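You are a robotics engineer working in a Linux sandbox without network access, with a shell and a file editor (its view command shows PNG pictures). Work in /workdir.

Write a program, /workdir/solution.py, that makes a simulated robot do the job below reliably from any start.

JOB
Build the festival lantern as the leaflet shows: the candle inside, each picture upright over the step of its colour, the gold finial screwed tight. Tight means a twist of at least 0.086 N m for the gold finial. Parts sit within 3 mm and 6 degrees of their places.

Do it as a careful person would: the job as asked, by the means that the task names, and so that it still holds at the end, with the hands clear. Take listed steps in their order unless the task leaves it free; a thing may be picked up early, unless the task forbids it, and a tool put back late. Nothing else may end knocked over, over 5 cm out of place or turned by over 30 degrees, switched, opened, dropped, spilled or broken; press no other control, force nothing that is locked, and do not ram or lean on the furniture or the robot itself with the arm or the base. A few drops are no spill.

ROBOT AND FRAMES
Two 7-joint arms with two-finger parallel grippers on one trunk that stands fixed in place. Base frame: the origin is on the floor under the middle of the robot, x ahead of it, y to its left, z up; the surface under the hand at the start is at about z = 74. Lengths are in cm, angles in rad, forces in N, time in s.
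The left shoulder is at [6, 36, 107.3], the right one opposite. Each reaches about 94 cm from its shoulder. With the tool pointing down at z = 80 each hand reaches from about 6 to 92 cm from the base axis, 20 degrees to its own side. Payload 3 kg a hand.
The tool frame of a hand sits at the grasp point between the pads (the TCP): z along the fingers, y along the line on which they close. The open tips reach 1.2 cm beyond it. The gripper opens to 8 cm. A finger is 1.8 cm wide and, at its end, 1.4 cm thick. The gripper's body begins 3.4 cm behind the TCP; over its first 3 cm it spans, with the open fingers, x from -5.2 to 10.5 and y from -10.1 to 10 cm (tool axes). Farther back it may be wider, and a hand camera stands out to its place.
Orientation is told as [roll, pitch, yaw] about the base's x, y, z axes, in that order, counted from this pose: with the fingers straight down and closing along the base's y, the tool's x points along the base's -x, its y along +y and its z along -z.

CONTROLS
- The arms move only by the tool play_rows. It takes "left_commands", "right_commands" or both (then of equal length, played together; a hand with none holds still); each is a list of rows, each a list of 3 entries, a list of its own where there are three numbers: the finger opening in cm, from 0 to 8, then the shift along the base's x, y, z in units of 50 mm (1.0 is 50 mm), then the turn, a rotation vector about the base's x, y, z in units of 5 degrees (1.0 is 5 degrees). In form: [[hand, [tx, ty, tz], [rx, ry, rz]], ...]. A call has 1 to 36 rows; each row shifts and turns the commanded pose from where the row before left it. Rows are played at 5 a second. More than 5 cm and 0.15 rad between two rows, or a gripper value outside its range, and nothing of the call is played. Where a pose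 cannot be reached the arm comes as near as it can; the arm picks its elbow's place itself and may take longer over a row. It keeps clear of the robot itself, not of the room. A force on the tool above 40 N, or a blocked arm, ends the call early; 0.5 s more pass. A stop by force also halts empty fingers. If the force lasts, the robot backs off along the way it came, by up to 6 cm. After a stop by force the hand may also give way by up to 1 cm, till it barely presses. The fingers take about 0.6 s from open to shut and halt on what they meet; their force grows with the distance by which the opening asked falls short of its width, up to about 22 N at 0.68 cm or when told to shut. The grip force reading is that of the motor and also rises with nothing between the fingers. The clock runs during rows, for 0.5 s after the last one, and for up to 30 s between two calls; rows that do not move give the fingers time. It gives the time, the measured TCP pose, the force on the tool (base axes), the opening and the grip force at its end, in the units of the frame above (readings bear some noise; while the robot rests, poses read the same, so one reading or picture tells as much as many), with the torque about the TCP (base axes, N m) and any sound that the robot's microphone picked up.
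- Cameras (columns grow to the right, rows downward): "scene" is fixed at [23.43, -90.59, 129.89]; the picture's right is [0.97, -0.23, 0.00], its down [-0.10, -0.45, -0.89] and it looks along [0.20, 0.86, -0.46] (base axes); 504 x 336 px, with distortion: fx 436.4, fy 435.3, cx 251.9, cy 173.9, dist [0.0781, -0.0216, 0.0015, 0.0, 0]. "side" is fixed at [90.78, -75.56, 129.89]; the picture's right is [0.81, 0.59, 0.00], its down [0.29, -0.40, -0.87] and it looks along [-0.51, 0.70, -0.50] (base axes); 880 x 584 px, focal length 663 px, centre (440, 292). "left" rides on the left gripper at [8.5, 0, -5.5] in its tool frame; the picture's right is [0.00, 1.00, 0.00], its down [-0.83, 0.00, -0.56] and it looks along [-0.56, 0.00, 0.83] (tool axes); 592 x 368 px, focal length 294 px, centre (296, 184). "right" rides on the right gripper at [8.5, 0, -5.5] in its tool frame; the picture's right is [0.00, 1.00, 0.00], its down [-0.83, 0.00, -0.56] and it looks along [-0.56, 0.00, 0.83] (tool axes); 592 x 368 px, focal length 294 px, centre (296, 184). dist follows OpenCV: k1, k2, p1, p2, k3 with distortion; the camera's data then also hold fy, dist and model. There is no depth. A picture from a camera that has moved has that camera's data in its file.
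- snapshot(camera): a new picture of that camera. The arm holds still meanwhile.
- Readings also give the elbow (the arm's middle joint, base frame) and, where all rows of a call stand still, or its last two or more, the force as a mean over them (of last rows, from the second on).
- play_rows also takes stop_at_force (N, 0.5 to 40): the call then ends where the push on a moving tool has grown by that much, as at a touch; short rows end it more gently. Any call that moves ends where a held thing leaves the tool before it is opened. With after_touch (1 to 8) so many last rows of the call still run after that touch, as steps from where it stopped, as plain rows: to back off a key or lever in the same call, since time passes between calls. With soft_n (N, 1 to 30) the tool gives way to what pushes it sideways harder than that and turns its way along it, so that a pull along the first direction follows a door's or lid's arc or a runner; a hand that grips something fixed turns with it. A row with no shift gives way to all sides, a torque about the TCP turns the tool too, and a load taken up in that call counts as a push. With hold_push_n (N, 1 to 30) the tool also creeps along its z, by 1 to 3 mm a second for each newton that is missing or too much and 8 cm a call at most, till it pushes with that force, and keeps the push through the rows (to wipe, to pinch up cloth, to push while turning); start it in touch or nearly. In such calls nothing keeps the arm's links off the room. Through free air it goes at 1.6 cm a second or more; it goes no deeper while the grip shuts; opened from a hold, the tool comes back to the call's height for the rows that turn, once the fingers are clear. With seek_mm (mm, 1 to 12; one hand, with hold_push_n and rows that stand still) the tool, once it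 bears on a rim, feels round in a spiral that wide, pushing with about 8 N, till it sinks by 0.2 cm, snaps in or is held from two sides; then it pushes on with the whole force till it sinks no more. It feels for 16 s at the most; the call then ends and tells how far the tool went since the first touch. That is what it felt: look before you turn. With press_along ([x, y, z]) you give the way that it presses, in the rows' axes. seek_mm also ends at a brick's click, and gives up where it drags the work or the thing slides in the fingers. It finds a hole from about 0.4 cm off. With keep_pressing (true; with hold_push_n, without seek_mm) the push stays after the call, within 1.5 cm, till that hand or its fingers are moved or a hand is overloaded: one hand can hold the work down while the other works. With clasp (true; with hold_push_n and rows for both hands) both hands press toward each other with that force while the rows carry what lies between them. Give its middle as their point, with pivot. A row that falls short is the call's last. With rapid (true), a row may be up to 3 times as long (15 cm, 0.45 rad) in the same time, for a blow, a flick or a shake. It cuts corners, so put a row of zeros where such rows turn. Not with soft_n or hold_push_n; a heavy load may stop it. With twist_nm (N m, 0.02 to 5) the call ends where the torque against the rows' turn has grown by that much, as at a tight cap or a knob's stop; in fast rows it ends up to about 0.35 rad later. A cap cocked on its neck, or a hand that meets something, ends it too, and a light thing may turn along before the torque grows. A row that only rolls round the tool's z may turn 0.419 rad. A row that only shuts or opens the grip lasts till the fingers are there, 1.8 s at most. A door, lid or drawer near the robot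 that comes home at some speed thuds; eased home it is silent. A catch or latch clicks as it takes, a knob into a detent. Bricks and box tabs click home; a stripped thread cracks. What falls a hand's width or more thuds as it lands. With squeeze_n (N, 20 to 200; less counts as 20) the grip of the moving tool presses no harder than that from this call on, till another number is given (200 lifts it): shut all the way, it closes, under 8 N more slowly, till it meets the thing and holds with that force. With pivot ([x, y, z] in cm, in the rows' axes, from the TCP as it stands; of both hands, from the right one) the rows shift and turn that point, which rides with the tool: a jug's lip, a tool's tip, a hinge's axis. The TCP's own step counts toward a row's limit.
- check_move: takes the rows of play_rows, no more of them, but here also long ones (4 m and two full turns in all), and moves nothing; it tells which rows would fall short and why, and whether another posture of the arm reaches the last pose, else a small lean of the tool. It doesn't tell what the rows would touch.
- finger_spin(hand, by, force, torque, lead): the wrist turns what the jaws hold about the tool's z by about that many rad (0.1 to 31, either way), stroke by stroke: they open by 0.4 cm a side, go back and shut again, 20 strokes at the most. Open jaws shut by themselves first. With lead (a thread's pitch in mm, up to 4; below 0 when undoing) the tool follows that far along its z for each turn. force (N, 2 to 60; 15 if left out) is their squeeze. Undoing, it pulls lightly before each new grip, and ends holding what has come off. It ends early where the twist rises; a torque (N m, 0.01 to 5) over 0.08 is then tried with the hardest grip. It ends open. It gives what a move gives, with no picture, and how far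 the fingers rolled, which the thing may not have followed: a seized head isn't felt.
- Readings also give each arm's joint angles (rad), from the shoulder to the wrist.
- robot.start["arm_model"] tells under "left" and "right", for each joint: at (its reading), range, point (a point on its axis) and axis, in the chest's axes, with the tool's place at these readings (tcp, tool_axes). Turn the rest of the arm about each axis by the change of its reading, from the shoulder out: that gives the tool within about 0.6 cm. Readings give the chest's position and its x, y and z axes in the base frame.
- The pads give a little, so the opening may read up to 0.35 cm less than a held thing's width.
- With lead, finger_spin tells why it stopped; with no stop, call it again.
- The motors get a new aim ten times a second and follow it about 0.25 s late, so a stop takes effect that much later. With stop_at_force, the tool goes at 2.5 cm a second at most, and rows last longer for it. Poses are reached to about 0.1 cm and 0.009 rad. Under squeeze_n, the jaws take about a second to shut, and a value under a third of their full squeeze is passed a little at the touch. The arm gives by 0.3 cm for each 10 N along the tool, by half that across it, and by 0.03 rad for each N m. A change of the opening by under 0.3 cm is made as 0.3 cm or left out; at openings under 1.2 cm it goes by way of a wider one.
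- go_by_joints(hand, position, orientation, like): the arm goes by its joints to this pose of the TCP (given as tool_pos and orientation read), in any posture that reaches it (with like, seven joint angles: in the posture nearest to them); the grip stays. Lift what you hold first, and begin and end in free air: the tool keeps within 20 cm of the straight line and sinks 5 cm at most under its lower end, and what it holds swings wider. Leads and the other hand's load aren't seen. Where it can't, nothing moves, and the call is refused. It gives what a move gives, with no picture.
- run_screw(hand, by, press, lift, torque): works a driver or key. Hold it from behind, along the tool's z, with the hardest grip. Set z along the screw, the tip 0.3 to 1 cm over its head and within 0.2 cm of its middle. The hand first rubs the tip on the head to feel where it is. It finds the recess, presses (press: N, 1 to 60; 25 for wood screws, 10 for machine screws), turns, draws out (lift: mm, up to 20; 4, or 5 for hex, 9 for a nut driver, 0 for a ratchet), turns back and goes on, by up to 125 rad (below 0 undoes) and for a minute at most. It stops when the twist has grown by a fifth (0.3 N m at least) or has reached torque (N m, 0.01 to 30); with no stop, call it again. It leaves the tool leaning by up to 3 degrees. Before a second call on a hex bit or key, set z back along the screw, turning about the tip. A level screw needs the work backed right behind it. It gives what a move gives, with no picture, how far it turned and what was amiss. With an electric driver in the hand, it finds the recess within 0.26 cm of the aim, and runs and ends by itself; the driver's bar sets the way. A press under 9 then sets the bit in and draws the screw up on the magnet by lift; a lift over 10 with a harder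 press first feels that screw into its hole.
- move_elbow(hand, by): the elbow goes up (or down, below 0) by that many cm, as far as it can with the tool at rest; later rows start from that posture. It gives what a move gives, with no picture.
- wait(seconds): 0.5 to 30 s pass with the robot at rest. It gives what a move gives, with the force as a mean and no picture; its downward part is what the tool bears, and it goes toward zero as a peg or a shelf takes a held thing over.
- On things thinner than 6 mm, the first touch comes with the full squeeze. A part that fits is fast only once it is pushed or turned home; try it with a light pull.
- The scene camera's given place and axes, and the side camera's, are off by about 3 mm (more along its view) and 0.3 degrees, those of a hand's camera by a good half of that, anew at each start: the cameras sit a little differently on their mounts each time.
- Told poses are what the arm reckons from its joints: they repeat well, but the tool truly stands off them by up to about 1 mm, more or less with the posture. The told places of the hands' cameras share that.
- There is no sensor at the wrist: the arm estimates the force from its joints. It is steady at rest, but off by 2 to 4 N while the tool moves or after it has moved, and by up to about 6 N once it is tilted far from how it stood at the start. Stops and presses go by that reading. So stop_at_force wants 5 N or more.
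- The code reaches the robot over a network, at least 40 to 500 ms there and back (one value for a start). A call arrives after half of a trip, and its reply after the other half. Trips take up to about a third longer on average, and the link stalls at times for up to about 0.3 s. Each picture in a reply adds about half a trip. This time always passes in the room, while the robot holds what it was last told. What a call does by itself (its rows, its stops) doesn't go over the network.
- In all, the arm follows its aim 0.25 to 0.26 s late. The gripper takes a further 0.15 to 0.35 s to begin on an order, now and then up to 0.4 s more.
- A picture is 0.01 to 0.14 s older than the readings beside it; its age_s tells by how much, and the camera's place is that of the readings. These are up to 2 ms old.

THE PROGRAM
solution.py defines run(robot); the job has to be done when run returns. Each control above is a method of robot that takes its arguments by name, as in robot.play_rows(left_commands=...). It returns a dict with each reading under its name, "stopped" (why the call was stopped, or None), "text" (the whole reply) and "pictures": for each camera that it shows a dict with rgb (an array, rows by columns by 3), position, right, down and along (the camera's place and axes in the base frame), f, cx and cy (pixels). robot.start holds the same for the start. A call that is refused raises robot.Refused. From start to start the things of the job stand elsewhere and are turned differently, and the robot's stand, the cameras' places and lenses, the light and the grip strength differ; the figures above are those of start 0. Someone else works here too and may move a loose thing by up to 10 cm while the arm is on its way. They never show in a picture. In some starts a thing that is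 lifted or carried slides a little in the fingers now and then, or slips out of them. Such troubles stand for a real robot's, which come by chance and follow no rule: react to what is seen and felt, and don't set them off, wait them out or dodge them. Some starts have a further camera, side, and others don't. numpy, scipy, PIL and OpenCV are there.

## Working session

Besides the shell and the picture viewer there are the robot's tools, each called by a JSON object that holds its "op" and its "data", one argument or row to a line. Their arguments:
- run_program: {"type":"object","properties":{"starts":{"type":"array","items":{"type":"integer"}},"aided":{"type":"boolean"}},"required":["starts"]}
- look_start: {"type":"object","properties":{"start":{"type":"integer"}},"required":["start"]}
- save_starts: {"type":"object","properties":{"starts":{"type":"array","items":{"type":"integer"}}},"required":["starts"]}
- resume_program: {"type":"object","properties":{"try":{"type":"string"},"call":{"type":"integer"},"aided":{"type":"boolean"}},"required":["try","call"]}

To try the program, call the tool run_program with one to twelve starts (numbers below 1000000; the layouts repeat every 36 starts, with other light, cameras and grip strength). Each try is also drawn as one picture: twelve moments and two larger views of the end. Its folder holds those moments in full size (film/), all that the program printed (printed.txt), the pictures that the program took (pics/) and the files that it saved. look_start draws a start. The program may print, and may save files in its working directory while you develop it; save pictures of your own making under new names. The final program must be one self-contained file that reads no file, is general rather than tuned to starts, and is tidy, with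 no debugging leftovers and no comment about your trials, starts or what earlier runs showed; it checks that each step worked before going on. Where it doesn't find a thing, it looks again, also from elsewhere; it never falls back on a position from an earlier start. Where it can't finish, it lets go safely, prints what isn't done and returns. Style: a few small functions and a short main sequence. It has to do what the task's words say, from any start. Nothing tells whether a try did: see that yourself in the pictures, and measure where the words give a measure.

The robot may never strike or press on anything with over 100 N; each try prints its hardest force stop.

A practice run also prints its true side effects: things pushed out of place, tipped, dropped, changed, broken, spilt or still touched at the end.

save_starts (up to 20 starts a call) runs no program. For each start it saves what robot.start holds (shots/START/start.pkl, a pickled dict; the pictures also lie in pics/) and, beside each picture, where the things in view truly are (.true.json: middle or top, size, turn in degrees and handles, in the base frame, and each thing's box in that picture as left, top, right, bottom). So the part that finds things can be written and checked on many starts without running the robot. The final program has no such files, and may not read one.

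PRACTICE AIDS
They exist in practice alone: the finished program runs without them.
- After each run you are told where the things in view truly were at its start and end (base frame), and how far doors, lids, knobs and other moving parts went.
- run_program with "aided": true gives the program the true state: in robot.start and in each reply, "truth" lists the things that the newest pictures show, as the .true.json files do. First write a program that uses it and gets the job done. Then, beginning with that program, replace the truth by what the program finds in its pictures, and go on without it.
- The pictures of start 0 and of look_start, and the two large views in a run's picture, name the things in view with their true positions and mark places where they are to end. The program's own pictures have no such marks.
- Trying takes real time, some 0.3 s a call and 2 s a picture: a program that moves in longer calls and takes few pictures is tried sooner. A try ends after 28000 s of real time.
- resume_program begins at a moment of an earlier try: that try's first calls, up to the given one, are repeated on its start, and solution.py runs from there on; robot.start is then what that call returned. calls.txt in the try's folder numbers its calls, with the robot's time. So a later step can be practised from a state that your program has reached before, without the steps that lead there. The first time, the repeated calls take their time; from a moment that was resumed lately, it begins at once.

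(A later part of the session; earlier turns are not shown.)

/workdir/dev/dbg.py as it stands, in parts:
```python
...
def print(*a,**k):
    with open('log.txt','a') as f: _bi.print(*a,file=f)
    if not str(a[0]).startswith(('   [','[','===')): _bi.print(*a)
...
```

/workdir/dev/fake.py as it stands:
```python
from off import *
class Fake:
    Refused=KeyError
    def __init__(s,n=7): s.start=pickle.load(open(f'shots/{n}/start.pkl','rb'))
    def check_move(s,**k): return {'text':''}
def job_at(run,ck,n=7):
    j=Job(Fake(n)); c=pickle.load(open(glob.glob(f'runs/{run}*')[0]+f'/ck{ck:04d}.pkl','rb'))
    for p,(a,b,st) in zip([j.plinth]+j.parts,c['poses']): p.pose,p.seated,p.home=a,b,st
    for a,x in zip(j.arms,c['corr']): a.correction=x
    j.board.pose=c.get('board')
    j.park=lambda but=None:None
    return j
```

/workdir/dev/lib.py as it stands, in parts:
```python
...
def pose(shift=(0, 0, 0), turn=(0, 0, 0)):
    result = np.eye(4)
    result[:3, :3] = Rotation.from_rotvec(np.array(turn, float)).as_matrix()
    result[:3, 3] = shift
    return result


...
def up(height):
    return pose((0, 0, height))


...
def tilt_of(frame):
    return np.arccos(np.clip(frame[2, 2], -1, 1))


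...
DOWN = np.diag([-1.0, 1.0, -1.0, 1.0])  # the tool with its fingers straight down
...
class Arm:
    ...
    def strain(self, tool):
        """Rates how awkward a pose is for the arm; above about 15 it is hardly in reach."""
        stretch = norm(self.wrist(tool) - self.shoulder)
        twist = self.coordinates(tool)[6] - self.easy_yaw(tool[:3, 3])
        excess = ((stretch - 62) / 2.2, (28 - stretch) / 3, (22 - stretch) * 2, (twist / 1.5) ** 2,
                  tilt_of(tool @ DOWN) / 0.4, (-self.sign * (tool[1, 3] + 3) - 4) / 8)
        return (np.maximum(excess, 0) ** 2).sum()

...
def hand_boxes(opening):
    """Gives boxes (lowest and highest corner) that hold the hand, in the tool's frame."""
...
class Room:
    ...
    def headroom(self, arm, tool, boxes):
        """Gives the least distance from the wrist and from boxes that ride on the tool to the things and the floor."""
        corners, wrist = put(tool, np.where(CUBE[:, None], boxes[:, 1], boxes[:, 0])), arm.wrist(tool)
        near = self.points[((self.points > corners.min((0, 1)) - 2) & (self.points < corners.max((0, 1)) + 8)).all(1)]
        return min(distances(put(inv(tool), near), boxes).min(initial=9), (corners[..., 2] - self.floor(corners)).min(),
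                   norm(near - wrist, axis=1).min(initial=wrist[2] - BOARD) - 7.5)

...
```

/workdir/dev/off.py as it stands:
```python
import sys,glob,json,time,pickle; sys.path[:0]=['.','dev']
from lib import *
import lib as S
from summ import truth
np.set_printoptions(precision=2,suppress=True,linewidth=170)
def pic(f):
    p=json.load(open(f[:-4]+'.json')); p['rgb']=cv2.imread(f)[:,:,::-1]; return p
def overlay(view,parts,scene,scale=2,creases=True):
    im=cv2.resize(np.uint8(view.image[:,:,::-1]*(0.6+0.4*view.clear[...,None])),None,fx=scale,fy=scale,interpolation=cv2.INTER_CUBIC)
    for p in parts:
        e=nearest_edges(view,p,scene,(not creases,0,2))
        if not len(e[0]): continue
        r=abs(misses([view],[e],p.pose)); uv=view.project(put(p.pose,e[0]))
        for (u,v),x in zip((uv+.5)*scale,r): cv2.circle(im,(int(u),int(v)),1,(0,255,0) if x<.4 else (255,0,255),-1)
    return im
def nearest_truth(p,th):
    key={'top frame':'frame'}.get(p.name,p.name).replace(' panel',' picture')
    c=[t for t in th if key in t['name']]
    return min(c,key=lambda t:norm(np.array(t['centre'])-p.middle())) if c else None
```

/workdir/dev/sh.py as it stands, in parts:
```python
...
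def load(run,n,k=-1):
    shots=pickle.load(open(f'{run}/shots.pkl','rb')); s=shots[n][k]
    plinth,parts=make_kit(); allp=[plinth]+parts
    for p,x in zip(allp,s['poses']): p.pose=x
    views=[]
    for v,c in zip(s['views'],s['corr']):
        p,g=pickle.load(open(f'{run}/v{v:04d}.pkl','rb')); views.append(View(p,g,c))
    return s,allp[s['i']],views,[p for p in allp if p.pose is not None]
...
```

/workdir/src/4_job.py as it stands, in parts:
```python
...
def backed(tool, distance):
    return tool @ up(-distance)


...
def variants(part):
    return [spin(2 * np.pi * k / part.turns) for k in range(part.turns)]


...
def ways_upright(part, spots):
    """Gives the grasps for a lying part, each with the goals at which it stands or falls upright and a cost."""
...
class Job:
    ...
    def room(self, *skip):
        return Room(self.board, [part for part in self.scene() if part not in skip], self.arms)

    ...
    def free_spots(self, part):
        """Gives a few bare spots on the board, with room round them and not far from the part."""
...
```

{"op": "run_program", "data": {
  "starts": [42,37,66,67,49,55],
  "aided": true
}}

```text
start 42: the program ran to its end; ended at 368 s after 121 calls; force stops 0; side effects: none; picture: runs/043_start42/film.png
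truly, at the start (base frame, cm): lantern plinth middle [48.6, 2.0, 76.4], turned 105.0 degrees; battery candle middle [32.5, 1.3, 77.8], turned 178.0 degrees; lantern post middle [33.5, 36.3, 81.4], turned -90.0 degrees; lantern post middle [33.5, 30.3, 81.4], turned -90.0 degrees; lantern post middle [33.5, 24.3, 81.4], turned -90.0 degrees; lantern post middle [33.5, 18.3, 81.4], turned -90.0 degrees; yellow picture panel middle [32.5, -12.2, 80.4], turned 0.0 degrees; blue picture panel middle [32.5, -17.8, 80.4], turned 0.0 degrees; orange picture panel middle [32.5, -23.4, 80.4], turned 0.0 degrees; purple picture panel middle [32.5, -29.0, 80.4], turned 0.0 degrees; top frame middle [51.0, 21.6, 79.3], turned -90.0 degrees; large roof middle [49.9, -23.3, 76.7], turned -71.0 degrees; small roof middle [46.1, 41.4, 76.5], turned 48.0 degrees; gold finial middle [22.1, 0.5, 75.0], turned -114.0 degrees; lantern leaflet middle [75.2, 27.5, 87.3], turned -85.0 degrees; green craft board middle [42.5, 3.8, 75.3], turned -90.0 degrees
truly, at the end (base frame, cm): lantern plinth middle [48.6, 2.0, 76.4], turned 105.0 degrees; battery candle middle [33.7, -2.7, 77.1], turned 82.0 degrees; lantern post middle [33.5, 36.3, 81.4], turned -90.0 degrees; lantern post middle [33.5, 30.3, 81.4], turned -90.0 degrees; lantern post middle [33.5, 24.3, 81.4], turned -90.0 degrees; lantern post middle [33.5, 18.3, 81.4], turned -90.0 degrees; yellow picture panel middle [32.5, -12.2, 80.4], turned 0.0 degrees; blue picture panel middle [32.5, -17.8, 80.4], turned 0.0 degrees; orange picture panel middle [32.5, -23.4, 80.4], turned 0.0 degrees; purple picture panel middle [32.5, -29.0, 80.4], turned 0.0 degrees; top frame middle [51.0, 21.6, 79.3], turned -90.0 degrees; large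 roof middle [49.9, -23.3, 76.7], turned -71.0 degrees; small roof middle [46.1, 41.4, 76.5], turned 48.0 degrees; gold finial middle [22.1, 0.5, 75.0], turned -114.0 degrees; yellow t-shirt middle [61.6, -46.1, 75.2], its own corners (two of the hem, then the upper outer ends) [[49.1, -39.0, 74.2], [50.4, -38.7, 75.2], [59.2, -47.2, 75.6], [59.7, -48.8, 74.5]], the middle of its top edge [51.9, -53.3, 74.9], 25% lying open; lantern leaflet middle [75.2, 27.5, 87.3], turned -85.0 degrees
Setback: the candle left the fingers.
Setback: no hand can take the candle.
Setback: no hand can take the candle.
Setback: no hand can take the candle.
Setback: no hand can take the candle.
Setback: no hand can take the candle.
Setback: no hand can take the candle.
Setback: no hand can take the candle.
Setback: no hand can take the candle.
Setback: no hand can take the candle.
Not done: the candle is not in its place; the post is not in its place; the post is not in its place; the post is not in its place; the post is not in its place; the purple panel is not in its place; the orange panel is not in its place; the blue panel is not in its place; the yellow panel is not in its place; the top frame is not in its place; the large roof is not in its place; the small roof is not in its place; the finial is not in its place; the finial is not screwed tight.
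cpu 168

start 37: the program ran to its end; ended at 915 s after 425 calls; force stops 0; side effects: none; picture: runs/043_start37/film.png
truly, at the start (base frame, cm): lantern plinth middle [40.0, -6.2, 76.4], turned -174.0 degrees; battery candle middle [23.1, -23.9, 77.1], turned -63.0 degrees; lantern post middle [33.0, 30.0, 81.4], turned -89.0 degrees; lantern post middle [33.0, 24.0, 81.4], turned -89.0 degrees; lantern post middle [33.1, 18.0, 81.4], turned -89.0 degrees; lantern post middle [33.2, 12.0, 81.4], turned -89.0 degrees; yellow picture panel middle [32.5, -18.5, 80.4], turned 1.0 degrees; blue picture panel middle [32.6, -24.1, 80.4], turned 1.0 degrees; orange picture panel middle [32.7, -29.7, 80.4], turned 1.0 degrees; purple picture panel middle [32.7, -35.3, 80.4], turned 1.0 degrees; top frame middle [47.6, 15.0, 79.3], turned -175.0 degrees; large roof middle [51.3, -30.1, 76.7], turned 4.0 degrees; small roof middle [54.3, 35.7, 76.4], turned 176.0 degrees; gold finial middle [25.4, 6.4, 76.8], turned 140.0 degrees; lantern leaflet middle [81.7, 16.0, 87.3], turned -75.0 degrees; green craft board middle [42.3, -2.4, 75.3], turned -89.0 degrees
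truly, at the end (base frame, cm): lantern plinth middle [40.0, -6.2, 76.4], turned -174.0 degrees; lantern post middle [44.5, -0.7, 82.8], turned -174.0 degrees; lantern post middle [34.5, -1.7, 82.8], turned -86.0 degrees; lantern post middle [45.4, -10.7, 82.8], turned -86.0 degrees; lantern post middle [35.5, -11.6, 82.8], turned -84.0 degrees; yellow picture panel middle [39.6, -1.2, 82.8], turned 6.0 degrees; blue picture panel middle [35.0, -6.8, 82.8], turned 96.0 degrees; orange picture panel middle [40.5, -11.2, 82.8], turned 6.0 degrees; purple picture panel middle [44.9, -5.8, 82.8], turned 95.0 degrees; top frame middle [40.0, -6.3, 92.4], turned -174.0 degrees; large roof middle [40.0, -6.3, 91.1], turned 6.0 degrees; small roof middle [54.3, 35.7, 76.4], turned 176.0 degrees; gold finial middle [25.4, 6.4, 76.8], turned 140.0 degrees; yellow t-shirt middle [61.6, -51.2, 75.2], its own corners (two of the hem, then the upper outer ends) [[49.1, -44.1, 74.2], [50.4, -43.8, 75.2], [59.2, -52.2, 75.6], [59.7, -53.8, 74.5]], the middle of its top edge [51.8, -58.3, 74.9], 25% lying open
Setback: no hand can take the candle.
Setback: the lantern is not where it was.
Setback: the large roof does not sit in its place.
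Setback: the lantern is not to be seen.
Setback: the lantern is not to be seen.
Setback: the lantern is not to be seen.
Setback: the lantern is not to be seen.
Setback: the lantern is not to be seen.
Setback: the lantern is not to be seen.
Setback: the lantern is not to be seen.
Not done: the large roof is not in its place; the small roof is not in its place; the finial is not in its place; the finial is not screwed tight.
cpu 144

start 66: the program ran to its end; ended at 849 s after 400 calls; force stops 0; side effects: none; picture: runs/043_start66/film.png
truly, at the start (base frame, cm): lantern plinth middle [68.3, -4.9, 76.4], turned -112.0 degrees; battery candle middle [43.6, -21.7, 76.7], turned 6.0 degrees; lantern post middle [53.5, 31.3, 81.4], turned -90.0 degrees; lantern post middle [53.5, 25.3, 81.4], turned -90.0 degrees; lantern post middle [53.5, 19.3, 81.4], turned -90.0 degrees; lantern post middle [53.5, 13.3, 81.4], turned -90.0 degrees; yellow picture panel middle [52.5, -17.2, 80.4], turned 0.0 degrees; blue picture panel middle [52.5, -22.8, 80.4], turned 0.0 degrees; orange picture panel middle [52.5, -28.4, 80.4], turned 0.0 degrees; purple picture panel middle [52.5, -34.0, 80.4], turned 0.0 degrees; top frame middle [71.0, 16.6, 79.3], turned -90.0 degrees; large roof middle [72.9, -28.3, 76.7], turned -155.0 degrees; small roof middle [63.5, 30.6, 76.6], turned -29.0 degrees; gold finial middle [51.2, 1.7, 76.8], turned 107.0 degrees; green craft board middle [62.5, -1.2, 75.3], turned -90.0 degrees; yellow t-shirt middle [81.6, -51.1, 75.2], its own corners (two of the hem, then the upper outer ends) [[69.1, -44.0, 74.2], [70.4, -43.7, 75.2], [79.2, -52.2, 75.6], [79.7, -53.7, 74.5]], the middle of its top edge [71.9, -58.3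, 74.9], 25% lying open
truly, at the end (base frame, cm): lantern plinth middle [68.3, -4.9, 76.4], turned -112.0 degrees; battery candle middle [68.3, -4.8, 79.4], turned 72.0 degrees; lantern post middle [65.6, 1.6, 82.8], turned -112.0 degrees; lantern post middle [74.9, -2.1, 82.8], turned -22.0 degrees; lantern post middle [61.8, -7.6, 82.8], turned -115.0 degrees; lantern post middle [71.0, -11.4, 82.8], turned -112.0 degrees; yellow picture panel middle [63.8, -3.0, 82.8], turned 67.0 degrees; blue picture panel middle [66.5, -9.5, 82.8], turned 158.0 degrees; orange picture panel middle [73.0, -6.8, 82.8], turned 68.0 degrees; purple picture panel middle [70.3, -0.3, 82.8], turned 158.0 degrees; top frame middle [68.3, -4.9, 92.4], turned -23.0 degrees; large roof middle [68.4, -4.8, 91.1], turned -113.0 degrees; small roof middle [63.5, 30.6, 76.6], turned -29.0 degrees; gold finial middle [51.2, 1.7, 76.8], turned 107.0 degrees
Setback: the post does not sit in its place.
Setback: the large roof does not sit in its place.
Setback: the lantern is not to be seen.
Setback: the lantern is not to be seen.
Setback: the lantern is not to be seen.
Setback: the lantern is not to be seen.
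Setback: the lantern is not to be seen.
Setback: the lantern is not to be seen.
Setback: the lantern is not to be seen.
Setback: the lantern is not to be seen.
Not done: the large roof is not in its place; the small roof is not in its place; the finial is not in its place; the finial is not screwed tight.
cpu 126

start 67: the program ran to its end; ended at 852 s after 409 calls; force stops 0; side effects: none; picture: runs/043_start67/film.png
truly, at the start (base frame, cm): lantern plinth middle [48.5, -0.1, 76.4], turned -90.0 degrees; battery candle middle [26.5, 30.9, 77.8], turned -55.0 degrees; lantern post middle [33.8, 32.5, 81.4], turned -90.0 degrees; lantern post middle [33.7, 26.5, 81.4], turned -90.0 degrees; lantern post middle [33.7, 20.5, 81.4], turned -90.0 degrees; lantern post middle [33.6, 14.5, 81.4], turned -90.0 degrees; yellow picture panel middle [32.4, -16.0, 80.4], turned 0.0 degrees; blue picture panel middle [32.4, -21.6, 80.4], turned 0.0 degrees; orange picture panel middle [32.3, -27.2, 80.4], turned 0.0 degrees; purple picture panel middle [32.3, -32.8, 80.4], turned 0.0 degrees; top frame middle [47.3, 16.9, 79.3], turned -7.0 degrees; large roof middle [48.3, -28.8, 76.7], turned 13.0 degrees; small roof middle [48.2, 32.1, 76.6], turned -172.0 degrees; gold finial middle [24.0, -27.3, 76.3], turned 14.0 degrees; green craft board middle [42.5, 0.0, 75.3], turned -90.0 degrees; lantern leaflet middle [79.1, 19.4, 87.3], turned -92.0 degrees
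truly, at the end (base frame, cm): lantern plinth middle [48.5, -0.1, 76.4], turned -90.0 degrees; lantern post middle [43.6, 5.0, 82.8], turned 179.0 degrees; lantern post middle [53.6, 4.8, 82.8], turned 178.0 degrees; lantern post middle [43.4, -5.0, 82.8], turned -92.0 degrees; lantern post middle [53.5, -5.2, 82.8], turned -91.0 degrees; yellow picture panel middle [43.5, 0.0, 82.8], turned 88.0 degrees; blue picture panel middle [48.3, -5.1, 82.8], turned 178.0 degrees; orange picture panel middle [53.5, -0.3, 82.8], turned 89.0 degrees; purple picture panel middle [48.6, 4.9, 82.8], turned 178.0 degrees; top frame middle [48.5, -0.1, 92.4], turned -1.0 degrees; large roof middle [48.5, -0.1, 91.1], turned 89.0 degrees; small roof middle [48.6, -0.1, 94.0], turned 178.0 degrees; gold finial middle [48.5, -0.1, 97.0], turned 60.0 degrees; yellow t-shirt middle [61.6, -51.2, 75.2], its own corners (two of the hem, then the upper outer ends) [[49.1, -44.1, 74.2], [50.4, -43.8, 75.2], [59.2, -52.2, 75.6], [59.7, -53.8, 74.5]], the middle of its top edge [51.8, -58.3, 74.9], 25% lying open
Setback: the finial is not on its stud.
Setback: the finial is not on its stud.
The lantern is built and the finial is tight.
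cpu 87

start 49: the program ran to its end; ended at 853 s after 422 calls; force stops 0; side effects: none; picture: runs/043_start49/film.png
truly, at the start (base frame, cm): lantern plinth middle [50.9, 1.2, 76.4], turned -114.0 degrees; battery candle middle [30.9, 25.3, 77.8], turned -26.0 degrees; lantern post middle [38.5, 36.3, 81.4], turned -90.0 degrees; lantern post middle [38.5, 30.3, 81.4], turned -90.0 degrees; lantern post middle [38.5, 24.3, 81.4], turned -90.0 degrees; lantern post middle [38.5, 18.3, 81.4], turned -90.0 degrees; yellow picture panel middle [37.5, -12.2, 80.4], turned 0.0 degrees; blue picture panel middle [37.5, -17.8, 80.4], turned 0.0 degrees; orange picture panel middle [37.5, -23.4, 80.4], turned 0.0 degrees; purple picture panel middle [37.5, -29.0, 80.4], turned 0.0 degrees; top frame middle [56.0, 21.6, 79.3], turned -90.0 degrees; large roof middle [59.2, -20.5, 76.7], turned -16.0 degrees; small roof middle [55.9, 38.2, 76.6], turned 14.0 degrees; gold finial middle [28.8, -20.7, 75.6], turned -108.0 degrees; lantern leaflet middle [83.3, 25.4, 87.3], turned -100.0 degrees; green craft board middle [47.5, 3.8, 75.3], turned -90.0 degrees
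truly, at the end (base frame, cm): lantern plinth middle [50.9, 1.2, 76.4], turned -115.0 degrees; battery candle middle [50.9, 1.2, 79.4], turned 61.0 degrees; lantern post middle [48.4, 7.8, 82.8], turned 157.0 degrees; lantern post middle [57.5, 3.6, 82.8], turned -114.0 degrees; lantern post middle [44.3, -1.3, 82.8], turned -115.0 degrees; lantern post middle [53.4, -5.5, 82.8], turned -115.0 degrees; yellow picture panel middle [46.4, 3.2, 82.8], turned 66.0 degrees; blue picture panel middle [49.0, -3.3, 82.8], turned 155.0 degrees; orange picture panel middle [55.4, -0.8, 82.8], turned 66.0 degrees; purple picture panel middle [53.1, 5.7, 82.8], turned 156.0 degrees; top frame middle [50.9, 1.1, 92.4], turned -114.0 degrees; large roof middle [51.0, 1.1, 91.1], turned -25.0 degrees; small roof middle [55.9, 38.2, 76.6], turned 14.0 degrees; gold finial middle [28.8, -20.7, 75.6], turned -108.0 degrees
Setback: the candle is not where it was.
Setback: the large roof does not sit in its place.
Setback: the lantern is not to be seen.
Setback: the lantern is not to be seen.
Setback: the lantern is not to be seen.
Setback: the lantern is not to be seen.
Setback: the lantern is not to be seen.
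Setback: the lantern is not to be seen.
Setback: the lantern is not to be seen.
Setback: the lantern is not to be seen.
Not done: the large roof is not in its place; the small roof is not in its place; the finial is not in its place; the finial is not screwed tight.
cpu 146

start 55: the program ran to its end; ended at 867 s after 389 calls; force stops 0; side effects: none; picture: runs/043_start55/film.png
truly, at the start (base frame, cm): lantern plinth middle [48.9, -2.7, 76.4], turned 177.0 degrees; battery candle middle [32.7, -20.3, 77.1], turned -173.0 degrees; lantern post middle [44.0, 29.9, 81.4], turned -91.0 degrees; lantern post middle [43.9, 23.9, 81.4], turned -91.0 degrees; lantern post middle [43.8, 17.9, 81.4], turned -91.0 degrees; lantern post middle [43.7, 11.9, 81.4], turned -91.0 degrees; yellow picture panel middle [42.1, -18.6, 80.4], turned -1.0 degrees; blue picture panel middle [42.0, -24.2, 80.4], turned -1.0 degrees; orange picture panel middle [41.9, -29.8, 80.4], turned -1.0 degrees; purple picture panel middle [41.8, -35.4, 80.4], turned -1.0 degrees; top frame middle [55.4, 15.9, 79.3], turned -77.0 degrees; large roof middle [60.1, -32.3, 76.7], turned 12.0 degrees; small roof middle [52.8, 35.7, 76.4], turned -68.0 degrees; gold finial middle [36.0, 19.8, 76.8], turned 17.0 degrees; yellow t-shirt middle [71.6, -51.2, 75.2], its own corners (two of the hem, then the upper outer ends) [[59.1, -44.1, 74.2], [60.4, -43.8, 75.2], [69.2, -52.2, 75.6], [69.7, -53.8, 74.5]], the middle of its top edge [61.8, -58.3, 74.9], 25% lying open; green craft board middle [52.4, -2.8, 75.3], turned -91.0 degrees
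truly, at the end (base frame, cm): lantern plinth middle [48.9, -2.7, 76.4], turned 177.0 degrees; battery candle middle [48.9, -2.8, 79.4], turned 130.0 degrees; lantern post middle [44.2, 2.6, 82.8], turned -94.0 degrees; lantern post middle [54.3, 2.0, 82.8], turned -94.0 degrees; lantern post middle [43.6, -7.4, 82.8], turned -93.0 degrees; lantern post middle [53.6, -8.0, 82.8], turned -94.0 degrees; yellow picture panel middle [49.2, 2.3, 82.8], turned -4.0 degrees; blue picture panel middle [43.9, -2.4, 82.8], turned 86.0 degrees; orange picture panel middle [48.5, -7.7, 82.8], turned -5.0 degrees; purple picture panel middle [53.9, -3.1, 82.8], turned 86.0 degrees; top frame middle [48.9, -2.7, 92.4], turned -94.0 degrees; large roof middle [48.9, -2.7, 91.1], turned 86.0 degrees; small roof middle [48.9, -2.7, 94.0], turned -94.0 degrees; gold finial middle [48.9, -2.7, 97.0], turned -28.0 degrees
Setback: the finial is not on its stud.
The lantern is built and the finial is tight.
cpu 72
```

```bash
cd /workdir; for s in 37 66 49; do echo "== $s"; grep -B7 -A6 -m1 'large roof does not sit' runs/043_start$s/log.txt | cut -c1-190; done
```

```text
== 37
   [344] fit lantern d=[ 0. -0. -0.  0. -0.  0.] out=0.00/0 det=0.00/0 | err [4.42 5.44 3.12] yaw -0.5 tilt 0.3/0
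   [346] fit lantern d=[ 0. -0. -0.  0. -0.  0.] out=0.00/0 det=0.00/0 | err [4.42 5.44 3.12] yaw -0.5 tilt 0.3/0
[346] line_up off [ 0.038 -0.039  7.494 -0.003  0.003 -0.   ] f [-0.8  0.2 -1.2]
[349] lower left -0.27 f [-0.8 -0.5  0.3] posts [0, 0, 0, 0]
   [352] fit lantern d=[-0.004 -0.089 -0.098  0.001  0.     0.006] out=0.81/22 det=0.65/83 | err [ 5.41 -4.35  3.02] yaw 1.8 tilt 0.2/0
   [352] fit top frame d=[ 0.003 -0.155 -0.224  0.002 -0.    -0.002] out=0.81/22 det=0.69/85 | err [-0.09  0.34 -0.22] yaw -0.2 tilt 0.2/0
   [352] fit large roof d=[-0.038  0.263  0.297  0.002  0.001 -0.004] out=0.83/170 det=0.86/241 | err [-0.03  0.09  0.12] yaw -0.4 tilt 0.1/0
[352] check_seated SETBACK the large roof does not sit in its place
[352] install SETBACK the large roof does not sit in its place
Setback: the large roof does not sit in its place.
   [362] search lantern 0.52 at [39.963 -6.028 85.741] tilt 0.2 yaw -174.3 | err [ 5.46 -4.33  2.94] yaw 1.7 tilt 0.2/0
[362] survey SETBACK the lantern is not to be seen
Setback: the lantern is not to be seen.
   [372] search lantern 0.63 at [40.006 -6.051 85.679] tilt 0.2 yaw -174.8 | err [-4.49 -5.35  2.88] yaw -0.8 tilt 0.2/0
== 66
   [311] fit lantern d=[-0.042  0.029 -0.015 -0.     0.001 -0.004] out=0.45/28 det=0.71/62 | err [-6.42 -2.78  3.06] yaw -0.7 tilt 0.1/0
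   [313] fit lantern d=[ 0.018  0.008 -0.003  0.     0.001 -0.002] out=0.62/8 det=0.73/56 | err [-2.67  6.47  3.07] yaw -0.6 tilt 0.1/0
[313] line_up off [-0.022 -0.034  7.441 -0.004 -0.006  0.002] f [-0.8  0.3 -2.1]
[316] lower left -0.18 f [0.  0.1 2.7] posts [0, 0, 0, 0]
   [319] fit lantern d=[-0.193 -0.034 -0.137  0.    -0.002 -0.007] out=0.80/30 det=0.78/81 | err [ 2.78 -6.3   2.94] yaw -0.9 tilt 0.0/0
   [319] fit top frame d=[-0.062 -0.002 -0.111 -0.002 -0.002 -0.003] out=0.84/32 det=0.75/81 | err [ 0.11  0.27 -0.24] yaw -0.2 tilt 0.2/0
   [319] fit large roof d=[0.219 0.069 0.274 0.001 0.003 0.009] out=0.74/201 det=0.82/271 | err [-0.   -0.06  0.09] yaw 0.3 tilt 0.2/0
[319] check_seated SETBACK the large roof does not sit in its place
[319] install SETBACK the large roof does not sit in its place
Setback: the large roof does not sit in its place.
   [329] search lantern 0.59 at [68.494 -4.784 85.736] tilt 0.2 yaw -113.2 | err [-6.41 -2.68  2.94] yaw -1.2 tilt 0.2/0
[329] survey SETBACK the lantern is not to be seen
Setback: the lantern is not to be seen.
   [339] search lantern 0.56 at [68.5   -4.761 85.652] tilt 0.1 yaw -112.7 | err [-6.4  -2.66  2.85] yaw -0.7 tilt 0.1/0
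== 49
   [332] fit lantern d=[-0.052 -0.005 -0.047 -0.     0.     0.003] out=0.74/26 det=0.61/49 | err [-2.42  6.48  3.02] yaw 0.2 tilt 0.1/0
   [334] fit lantern d=[-0.018 -0.025 -0.036 -0.    -0.     0.005] out=0.58/26 det=0.74/46 | err [-2.45  6.46  3.03] yaw 0.3 tilt 0.1/0
[334] line_up off [-0.01  -0.006  7.519  0.001  0.005 -0.003] f [-0.1  0.2 -0.2]
[337] lower left -0.23 f [ 0.2 -1.2 -0.8] posts [0, 0, 0, 0]
   [340] fit lantern d=[-0.17  -0.026 -0.128  0.001 -0.001  0.019] out=0.79/34 det=0.72/81 | err [-6.5  -2.39  2.94] yaw 0.1 tilt 0.2/0
   [340] fit top frame d=[-0.113  0.012 -0.181  0.002  0.001 -0.008] out=0.82/34 det=0.70/81 | err [ 0.11  0.17 -0.21] yaw 0.1 tilt 0.3/0
   [340] fit large roof d=[ 0.275  0.066  0.226 -0.001 -0.002 -0.011] out=0.65/194 det=0.77/264 | err [-0.04 -0.11  0.07] yaw 0.5 tilt 0.3/0
[340] check_seated SETBACK the large roof does not sit in its place
[340] install SETBACK the large roof does not sit in its place
Setback: the large roof does not sit in its place.
   [350] search lantern 0.55 at [51.01   1.105 85.622] tilt 0.2 yaw -114.9 | err [-6.49 -2.5   2.82] yaw -0.9 tilt 0.2/0
[350] survey SETBACK the lantern is not to be seen
Setback: the lantern is not to be seen.
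   [360] search lantern 0.55 at [50.999  1.141 85.702] tilt 0.2 yaw -114.9 | err [-6.5  -2.46  2.9 ] yaw -0.9 tilt 0.2/0
```

```bash
cd /workdir && for s in 67 55; do echo "== $s"; grep -A60 -m1 'checkpoint.*small roof' runs/043_start$s/log.txt | grep -E 'finial|lantern|SETB|spin' | cut -c1-190 | tail -n 22; done
```

```text
== 67
   [355] fit finial (held) d=[ 0.013  0.002 -0.001  0.001 -0.001 -0.   ] out=0.72/93 det=0.80/187 | err [-0.06  0.14  0.04] yaw 16.9 tilt 0.5/0
   [355] fit lantern d=[-0.012 -0.015  0.029 -0.003 -0.001 -0.003] out=0.78/198 det=0.72/401 | err [-5.02 -4.73  3.06] yaw 0.6 tilt 0.2/0
   [357] fit lantern d=[-0.002  0.     0.011 -0.001  0.001 -0.001] out=0.76/190 det=0.69/399 | err [-5.01 -4.74  3.07] yaw 0.6 tilt 0.2/0
   [361] fit lantern d=[-0.008 -0.02  -0.01  -0.001  0.001 -0.007] out=0.69/135 det=0.78/324 | err [ 4.98 -4.85  3.06] yaw -1.8 tilt 0.3/0
   [361] fit finial d=[-0.125 -0.005  0.36   0.001 -0.002 -0.002] out=0.84/122 det=0.81/251 | err [-0.05  0.11 -0.05] yaw 16.8 tilt 0.2/0
[361] check_seated finial [ 0.105 -0.08   0.544  0.001 -0.002 -0.006]
=== checkpoint 361 finial
   [366] fit finial d=[ 0.033  0.075  0.549  0.008  0.006 -0.   ] out=0.90/193 det=0.86/481 | err [ 0.01 -0.06  0.14] yaw 16.9 tilt 0.6/0
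[366] tighten SETBACK the finial is not on its stud
Setback: the finial is not on its stud.
   [376] search lantern 0.95 at [48.567 -0.018 86.821] tilt 0.3 yaw -90.0 | err [ 4.97 -4.92  4.02] yaw -1.0 tilt 0.3/0
   [380] fit finial d=[ 0.185  0.042  0.539  0.007  0.007 -0.001] out=0.91/204 det=0.82/484 | err [ 0.05 -0.01  0.06] yaw 17.9 tilt 0.4/0
[380] tighten SETBACK the finial is not on its stud
Setback: the finial is not on its stud.
   [390] search lantern 0.99 at [48.63  -0.077 86.799] tilt 0.4 yaw -89.9 | err [-4.97 -4.98  4.  ] yaw 0.1 tilt 0.4/0
   [395] fit finial d=[ 0.004 -0.131  0.462  0.006 -0.011 -0.007] out=0.96/210 det=0.76/491 | err [-0.03  0.15 -0.04] yaw 17.7 tilt 0.7/0
   [399] fit finial d=[-0.005 -0.017 -0.002 -0.002 -0.001 -0.   ] out=0.90/93 det=0.83/212 | err [-0.04  0.16 -0.04] yaw 17.7 tilt 0.1/0
[400] finger_spin None 18.151 7 [[48.53, 0.01, 97.32], [1.1, -0.3, -0.2]]
[401] finger_spin None 15.708 6 [[48.4, 0.1, 97.11], [1.6, 0.7, 0.9]]
[402] finger_spin the twist at the wrist rose to the torque asked for 4.014 4 [[48.46, 0.06, 97.03], [-0.3, -0.3, -0.6]]
   [408] fit finial d=[-0.091 -0.172 -0.101  0.003 -0.006 -0.001] out=0.98/202 det=0.86/481 | err [ 0.03  0.14 -0.  ] yaw 30.1 tilt 0.5/0
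The lantern is built and the finial is tight.
== 55
   [338] search finial 1.70 at [35.919 19.774 76.817] tilt 0.3 yaw -59.3 | err [-0.08 -0.03  0.02] yaw 13.7 tilt 0.3/0
   [342] fit finial d=[ 0.023  0.035 -0.054 -0.002 -0.002  0.009] out=0.95/107 det=0.56/231 | err [-0.04 -0.02 -0.04] yaw 14.2 tilt 0.2/0
   [345] fit finial (held) d=[ 0.101  0.001 -0.177 -0.002 -0.006  0.   ] out=0.85/73 det=0.68/185 | err [-0.06 -0.08 -0.06] yaw 13.6 tilt 0.5/0
   [348] fit finial (held) d=[ 0.03   0.003 -0.02   0.     0.004 -0.   ] out=0.88/68 det=0.66/187 | err [-0.11 -0.05 -0.04] yaw 13.5 tilt 0.4/0
   [348] fit lantern d=[ 0.014 -0.069  0.076 -0.005 -0.006 -0.002] out=0.75/206 det=0.70/436 | err [5.23 4.62 3.06] yaw 3.2 tilt 0.4/0
   [350] fit lantern d=[ 0.059 -0.028  0.011 -0.001 -0.001  0.   ] out=0.74/203 det=0.71/426 | err [5.18 4.65 3.07] yaw 3.2 tilt 0.5/0
   [352] fit lantern d=[-0.011 -0.007 -0.019 -0.     0.001 -0.   ] out=0.79/186 det=0.71/407 | err [5.19 4.65 3.05] yaw 3.1 tilt 0.5/0
   [356] fit lantern d=[ 0.024  0.084  0.013  0.002 -0.003  0.001] out=0.81/166 det=0.73/419 | err [5.19 4.59 3.07] yaw 2.2 tilt 0.6/0
   [356] fit finial d=[ 0.078 -0.045  0.317  0.005  0.007  0.003] out=0.95/93 det=0.68/238 | err [-0.18 -0.05 -0.1 ] yaw 13.3 tilt 0.4/0
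[356] check_seated finial [0.08  0.045 0.487 0.005 0.007 0.001]
=== checkpoint 356 finial
   [361] fit finial d=[-0.133 -0.15   0.559 -0.012  0.014 -0.002] out=0.86/194 det=0.83/481 | err [0.03 0.02 0.14] yaw 13.0 tilt 0.7/0
[361] tighten SETBACK the finial is not on its stud
Setback: the finial is not on its stud.
   [371] search lantern 0.96 at [48.963 -2.729 87.087] tilt 0.4 yaw 177.8 | err [-5.24 -4.73  4.29] yaw -2.2 tilt 0.4/0
   [375] fit finial d=[-0.005  0.029  0.375 -0.012  0.006 -0.009] out=0.86/200 det=0.80/486 | err [0.02 0.01 0.16] yaw 13.3 tilt 0.7/0
   [379] fit finial d=[-0.018 -0.056 -0.075  0.     0.002 -0.001] out=0.83/96 det=0.70/223 | err [0.04 0.07 0.09] yaw 13.3 tilt 0.1/0
[380] finger_spin None 18.151 7 [[48.94, -2.87, 97.5], [1.1, -0.2, -0.5]]
[381] finger_spin None 15.882 6 [[48.97, -2.87, 97.31], [0.6, 0.1, 0.2]]
[382] finger_spin the twist at the wrist rose to the torque asked for 4.102 4 [[48.82, -2.82, 97.27], [0.2, -0.6, -0.8]]
   [388] fit finial d=[ 0.073 -0.04  -0.253 -0.013  0.004 -0.012] out=0.81/152 det=0.89/436 | err [ 0.05 -0.02  0.13] yaw 25.1 tilt 0.8/0
The lantern is built and the finial is tight.
```

```bash
cd /workdir && grep -B6 -A3 -m1 'post does not sit' runs/043_start66/log.txt | cut -c1-190; echo; grep -B6 -A3 -m1 'lantern is not where' runs/043_start37/log.txt | cut -c1-190; echo;  grep -E 'candle' runs/043_start37/log.txt | head -n 16 | cut -c1-190; echo; grep -E 'candle|checkp' runs/043_start42/log.txt | head -n 24 | cut -c1-190; echo;  grep -E 'candle' runs/043_start49/log.txt | head -n 8 | cut -c1-190
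```

```text
   [84] fit lantern d=[ 0.053  0.023  0.038 -0.    -0.    -0.001] out=0.75/452 det=0.79/1061 | err [-0.03 -0.03  5.84] yaw -0.3 tilt 0.1/0
   [86] fit lantern d=[-0.004 -0.016 -0.005 -0.    -0.    -0.   ] out=0.75/453 det=0.79/1064 | err [-0.05 -0.02  5.84] yaw -0.3 tilt 0.1/0
[86] line_up off [-0.029 -0.021  1.65   0.004 -0.003 -0.   ] f [-0.7  1.1 -0.6]
[87] lower left -0.28 f [-0.6  0.   1.2] posts [0, 0, 0, 1]
   [90] fit lantern d=[-0.02  -0.011 -0.015  0.     0.     0.001] out=0.82/469 det=0.75/1117 | err [-0.05  0.    5.82] yaw -0.3 tilt 0.1/0
   [90] fit post d=[-0.013  0.182 -0.282  0.004 -0.001 -0.009] out=0.80/70 det=0.91/113 | err [ 0.02  0.13 -0.15] yaw -0.8 tilt 0.3/0
[90] check_seated SETBACK the post does not sit in its place
[90] install SETBACK the post does not sit in its place
Setback: the post does not sit in its place.
   [92] swing right [1.21, -34.88, 139.59] moved 0.05

   [299] search large roof 1.58 at [ 51.259 -30.002  76.825] tilt 0.1 yaw -176.1 | err [-0.04  0.1   0.13] yaw -0.1 tilt 0.1/0
   [303] fit large roof d=[ 0.017  0.037 -0.031  0.     0.     0.003] out=0.94/138 det=0.72/248 | err [-0.08  0.11  0.09] yaw 0.1 tilt 0.0/0
   [306] fit large roof (held) d=[ 0.106  0.004 -0.028 -0.001 -0.004  0.001] out=0.94/139 det=0.71/217 | err [-0.05  0.05  0.16] yaw 0.0 tilt 0.4/0
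[306] pick gap 3.56 force 37.3
   [309] fit large roof (held) d=[-0.018 -0.006  0.015  0.    -0.    -0.   ] out=0.80/138 det=0.75/212 | err [-0.01  0.1   0.13] yaw 0.6 tilt 0.6/0
   [309] fit lantern d=[ 0.052 -0.061 -0.075  0.    -0.001  0.005] out=0.45/57 det=0.56/112 | err [ 5.38 -4.39  3.08] yaw 2.0 tilt 0.2/0
[309] line_up SETBACK the lantern is not where it was
[309] install SETBACK the lantern is not where it was
Setback: the lantern is not where it was.
   [312] fit large roof (held) d=[ 0.017  0.001 -0.012  0.001  0.     0.001] out=0.94/139 det=0.72/218 | err [0.   0.09 0.17] yaw 0.0 tilt 0.6/0

   [14] fit candle d=[ 0.091  0.429 -0.427  0.015 -0.027 -0.01 ] out=0.16/204 det=0.35/455 | err [16.83 17.51  1.77] yaw -21.9 tilt 1.6/22
   [14] search candle 1.25 at [ 24.445 -23.397  80.416] tilt 17.5 yaw -53.3 | err [1.35 0.5  3.32] yaw 9.7 tilt 17.5/22
[14] plan candle: none
[14] plan candle: none
[14] shift SETBACK no hand can take the candle
[14] install SETBACK no hand can take the candle
Setback: no hand can take the candle.
   [24] fit candle d=[-0.     0.186 -0.179 -0.016  0.002 -0.001] out=0.17/503 det=0.38/1013 | err [16.88 17.65  2.09] yaw -21.5 tilt 1.1/22
   [24] search candle 1.34 at [ 23.019 -23.745  76.959] tilt 20.9 yaw 94.2 | err [-0.08  0.15 -0.14] yaw -22.8 tilt 20.9/22
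[26] plan candle: left take [ 22.9 -23.7  77.2] lean 7 yaw 4 strain 8.6 give [40.  -6.  80.2] lean 15 yaw -114 strain 0.4
   [31] search candle 1.66 at [ 23.23  -23.741  76.965] tilt 22.3 yaw -140.7 | err [ 0.13  0.16 -0.13] yaw 12.3 tilt 22.3/22
   [35] fit candle d=[ 0.057 -0.025 -0.005  0.004 -0.003  0.008] out=0.64/140 det=0.80/233 | err [ 0.18  0.12 -0.12] yaw -31.6 tilt 22.4/22
   [37] fit candle d=[-0.002  0.007 -0.003  0.001 -0.001 -0.018] out=0.73/141 det=0.78/236 | err [ 0.17  0.12 -0.13] yaw -32.6 tilt 22.5/22
   [40] fit candle (held) d=[-0.019  0.011 -0.034  0.005 -0.006 -0.002] out=0.91/108 det=0.79/171 | err [ 0.2   0.13 -0.16] yaw -31.6 tilt 22.6/22
   [43] fit candle (held) d=[-0.014 -0.007  0.014 -0.002  0.002  0.002] out=0.95/107 det=0.77/170 | err [ 0.02  0.03 -0.15] yaw -33.5 tilt 0.6/1
   [49] fit candle d=[ 0.002 -0.049 -0.083 -0.004  0.002  0.009] out=0.97/141 det=0.85/260 | err [-0.04  0.02 -0.23] yaw -3.0 tilt 0.4/1

   [14] fit candle d=[-0.05   0.017 -0.019 -0.01   0.014 -0.005] out=0.14/583 det=0.26/1090 | err [16.23  0.77  1.77] yaw 16.2 tilt 1.0/0
   [14] search candle 1.68 at [32.647  1.384 78.041] tilt 0.1 yaw -0.9 | err [0.15 0.08 0.24] yaw 1.1 tilt 0.1/0
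=== checkpoint 14 survey
[16] plan candle: left take [32.6  1.4 78.2] lean 0 yaw -91 strain 0.0 give [48.8  2.1 80.2] lean 0 yaw -76 strain 0.0
   [20] search candle 1.69 at [32.581  1.19  77.802] tilt 0.3 yaw -18.7 | err [ 0.08 -0.11  0.  ] yaw -16.7 tilt 0.3/0
   [24] fit candle d=[-0.083  0.039 -0.049  0.001 -0.004  0.01 ] out=0.95/128 det=0.69/213 | err [ 0.1  -0.01 -0.05] yaw 13.8 tilt 0.2/0
   [26] fit candle d=[ 0.017 -0.     0.013  0.    -0.004  0.   ] out=0.96/128 det=0.69/213 | err [ 0.1  -0.02 -0.04] yaw 13.8 tilt 0.3/0
   [29] fit candle (held) d=[ 0.129 -0.01  -0.042 -0.002 -0.02   0.   ] out=0.93/103 det=0.66/162 | err [ 0.1  -0.19 -0.2 ] yaw 14.0 tilt 1.2/0
[30] line_up SETBACK the candle left the fingers
[30] install SETBACK the candle left the fingers
Setback: the candle left the fingers.
   [39] fit candle d=[-0.451 -0.086 -0.433  0.002  0.001 -0.014] out=0.22/386 det=0.24/893 | err [15.2   4.38  2.02] yaw 21.6 tilt 0.1/90
   [39] search candle 1.44 at [33.781 -2.546 77.208] tilt 89.5 yaw -100.0 | err [0.08 0.15 0.11] yaw -2.0 tilt 89.5/90
=== checkpoint 39 survey
[39] plan candle: none
[39] shift SETBACK no hand can take the candle
[39] install SETBACK no hand can take the candle
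Setback: no hand can take the candle.
   [49] fit candle d=[-0.016  0.032  0.136  0.005 -0.004 -0.008] out=0.20/584 det=0.29/1090 | err [15.04  4.7   2.58] yaw 22.0 tilt 0.4/90
   [49] search candle 1.52 at [33.839 -2.591 77.236] tilt 89.6 yaw -92.4 | err [0.14 0.11 0.14] yaw 5.6 tilt 89.6/90
=== checkpoint 49 survey
[49] plan candle: none
[49] shift SETBACK no hand can take the candle
[49] install SETBACK no hand can take the candle

   [14] fit candle d=[ 0.03  -0.01  -0.006  0.01   0.004  0.005] out=0.16/505 det=0.25/946 | err [ 19.98 -24.18   1.57] yaw 1.7 tilt 0.6/0
   [14] search candle 1.57 at [31.577 24.758 80.665] tilt 5.1 yaw 1.4 | err [ 0.68 -0.54  2.87] yaw 27.4 tilt 5.1/0
[16] plan candle: left take [31.6 24.8 80.8] lean 5 yaw 1 strain 5.9 give [50.9  1.1 80. ] lean 0 yaw -85 strain 0.0
   [20] search candle 1.66 at [31.027 25.29  77.808] tilt 0.6 yaw -67.0 | err [ 0.13 -0.01  0.01] yaw -41.0 tilt 0.6/0
[22] plan candle: right take [31.  25.3 77.9] lean 0 yaw -7 strain 13.0 give [50.9  1.1 80. ] lean 0 yaw 95 strain 0.0
   [28] search candle 0.88 at [30.849 25.278 77.922] tilt 0.4 yaw -6.0 | err [-3.05 -0.22  0.12] yaw 17.0 tilt 0.4/0
[28] install SETBACK the candle is not where it was
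Setback: the candle is not where it was.
```

```bash
cd /workdir && cat > dev/x.py <<'E'
from fake import *
j=job_at('043_start42',49,6)
part=j.parts[0]; print(part.pose); room=j.room(part); sp=j.free_spots(part); ways=ways_upright(part,sp); print([s[:3,3] for s in sp])
def effort(arm,tool,rise): return room.effort(arm,[tool,backed(tool,4),backed(tool,8),up(5)@tool,up(rise)@tool],part.width+2)
for arm in j.arms:
  for g,goals,c in ways:
    t=[effort(arm,part.pose@x@g,12) for x in variants(part)]
    k=np.argmin([tilt_of(part.pose@x@g@DOWN) for x in variants(part)]); T=part.pose@variants(part)[k]@g
    print(arm.side,round(c),T[:3,3],T[:3,2],round(min(t),1),round(min(effort(arm,x@g,3.4) for x in goals),1),round(room.headroom(arm,T,hand_boxes(5.8)),2),round(arm.strain(T),1))
E
python dev/x.py; python - <<'E'
import pickle,numpy as np,cv2,glob
d='runs/043_start42'
fs=sorted(glob.glob(d+'/v*.pkl')); fs=[f for f in fs if 30<int(f[-8:-4])<=39]
ims=[pickle.load(open(f,'rb'))[0]['rgb'] for f in fs]
cv2.imwrite('pics/a.png',np.vstack([np.hstack(ims[:2]),np.hstack(ims[2:4])])[...,::-1])
E
```

```text
[[-0.14  0.02 -0.99 36.49]
 [-0.98  0.1   0.14 -2.98]
 [ 0.1   0.99  0.01 77.22]
 [ 0.    0.    0.    1.  ]]
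[array([32.65, -2.05, 75.11]), array([30.67,  7.96, 75.09]), array([36.68, 11.95, 75.07]), array([ 42.63, -12.07,  75.12])]
left 8 [34.61 -2.7  77.23] [ 0.7  -0.17 -0.69] inf 2.8 0.01 5.1
left 0 [34.61 -2.7  77.23] [ 0.7  -0.17 -0.69] inf 7.5 -2.02 5.4
left 13 [34.61 -2.7  77.23] [ 0.55 -0.17 -0.82] inf 2.2 0.03 3.4
left 4 [34.61 -2.7  77.23] [ 0.55 -0.17 -0.82] inf 6.8 0.0 3.6
left 18 [34.61 -2.7  77.23] [ 0.37 -0.15 -0.92] inf 1.9 0.09 2.2
left 9 [34.61 -2.7  77.23] [ 0.37 -0.15 -0.92] inf 5.8 0.09 2.3
left 23 [34.61 -2.7  77.23] [ 0.18 -0.13 -0.97] inf 2.0 0.09 1.5
left 14 [34.61 -2.7  77.23] [ 0.18 -0.13 -0.97] inf 5.4 0.09 1.6
left 28 [34.61 -2.7  77.23] [-0.01 -0.1  -0.99] inf 2.5 0.0 1.3
left 19 [34.61 -2.7  77.23] [-0.01 -0.1  -0.99] inf 5.2 0.0 1.3
right 8 [34.61 -2.7  77.23] [ 0.7  -0.17 -0.69] inf 3.6 0.01 4.8
right 0 [34.61 -2.7  77.23] [ 0.7  -0.17 -0.69] inf 7.5 -2.02 5.9
right 13 [34.61 -2.7  77.23] [ 0.55 -0.17 -0.82] inf 2.9 0.03 3.0
right 4 [34.61 -2.7  77.23] [ 0.55 -0.17 -0.82] inf 6.8 0.0 4.2
right 18 [34.61 -2.7  77.23] [ 0.37 -0.15 -0.92] inf 2.6 0.09 1.8
right 9 [34.61 -2.7  77.23] [ 0.37 -0.15 -0.92] inf 5.8 0.09 3.0
right 23 [34.61 -2.7  77.23] [ 0.18 -0.13 -0.97] inf 2.7 0.09 1.0
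right 14 [34.61 -2.7  77.23] [ 0.18 -0.13 -0.97] inf 5.2 0.09 2.3
right 28 [34.61 -2.7  77.23] [-0.01 -0.1  -0.99] inf 3.2 0.0 0.7
right 19 [34.61 -2.7  77.23] [-0.01 -0.1  -0.99] inf 5.1 0.0 2.1
```

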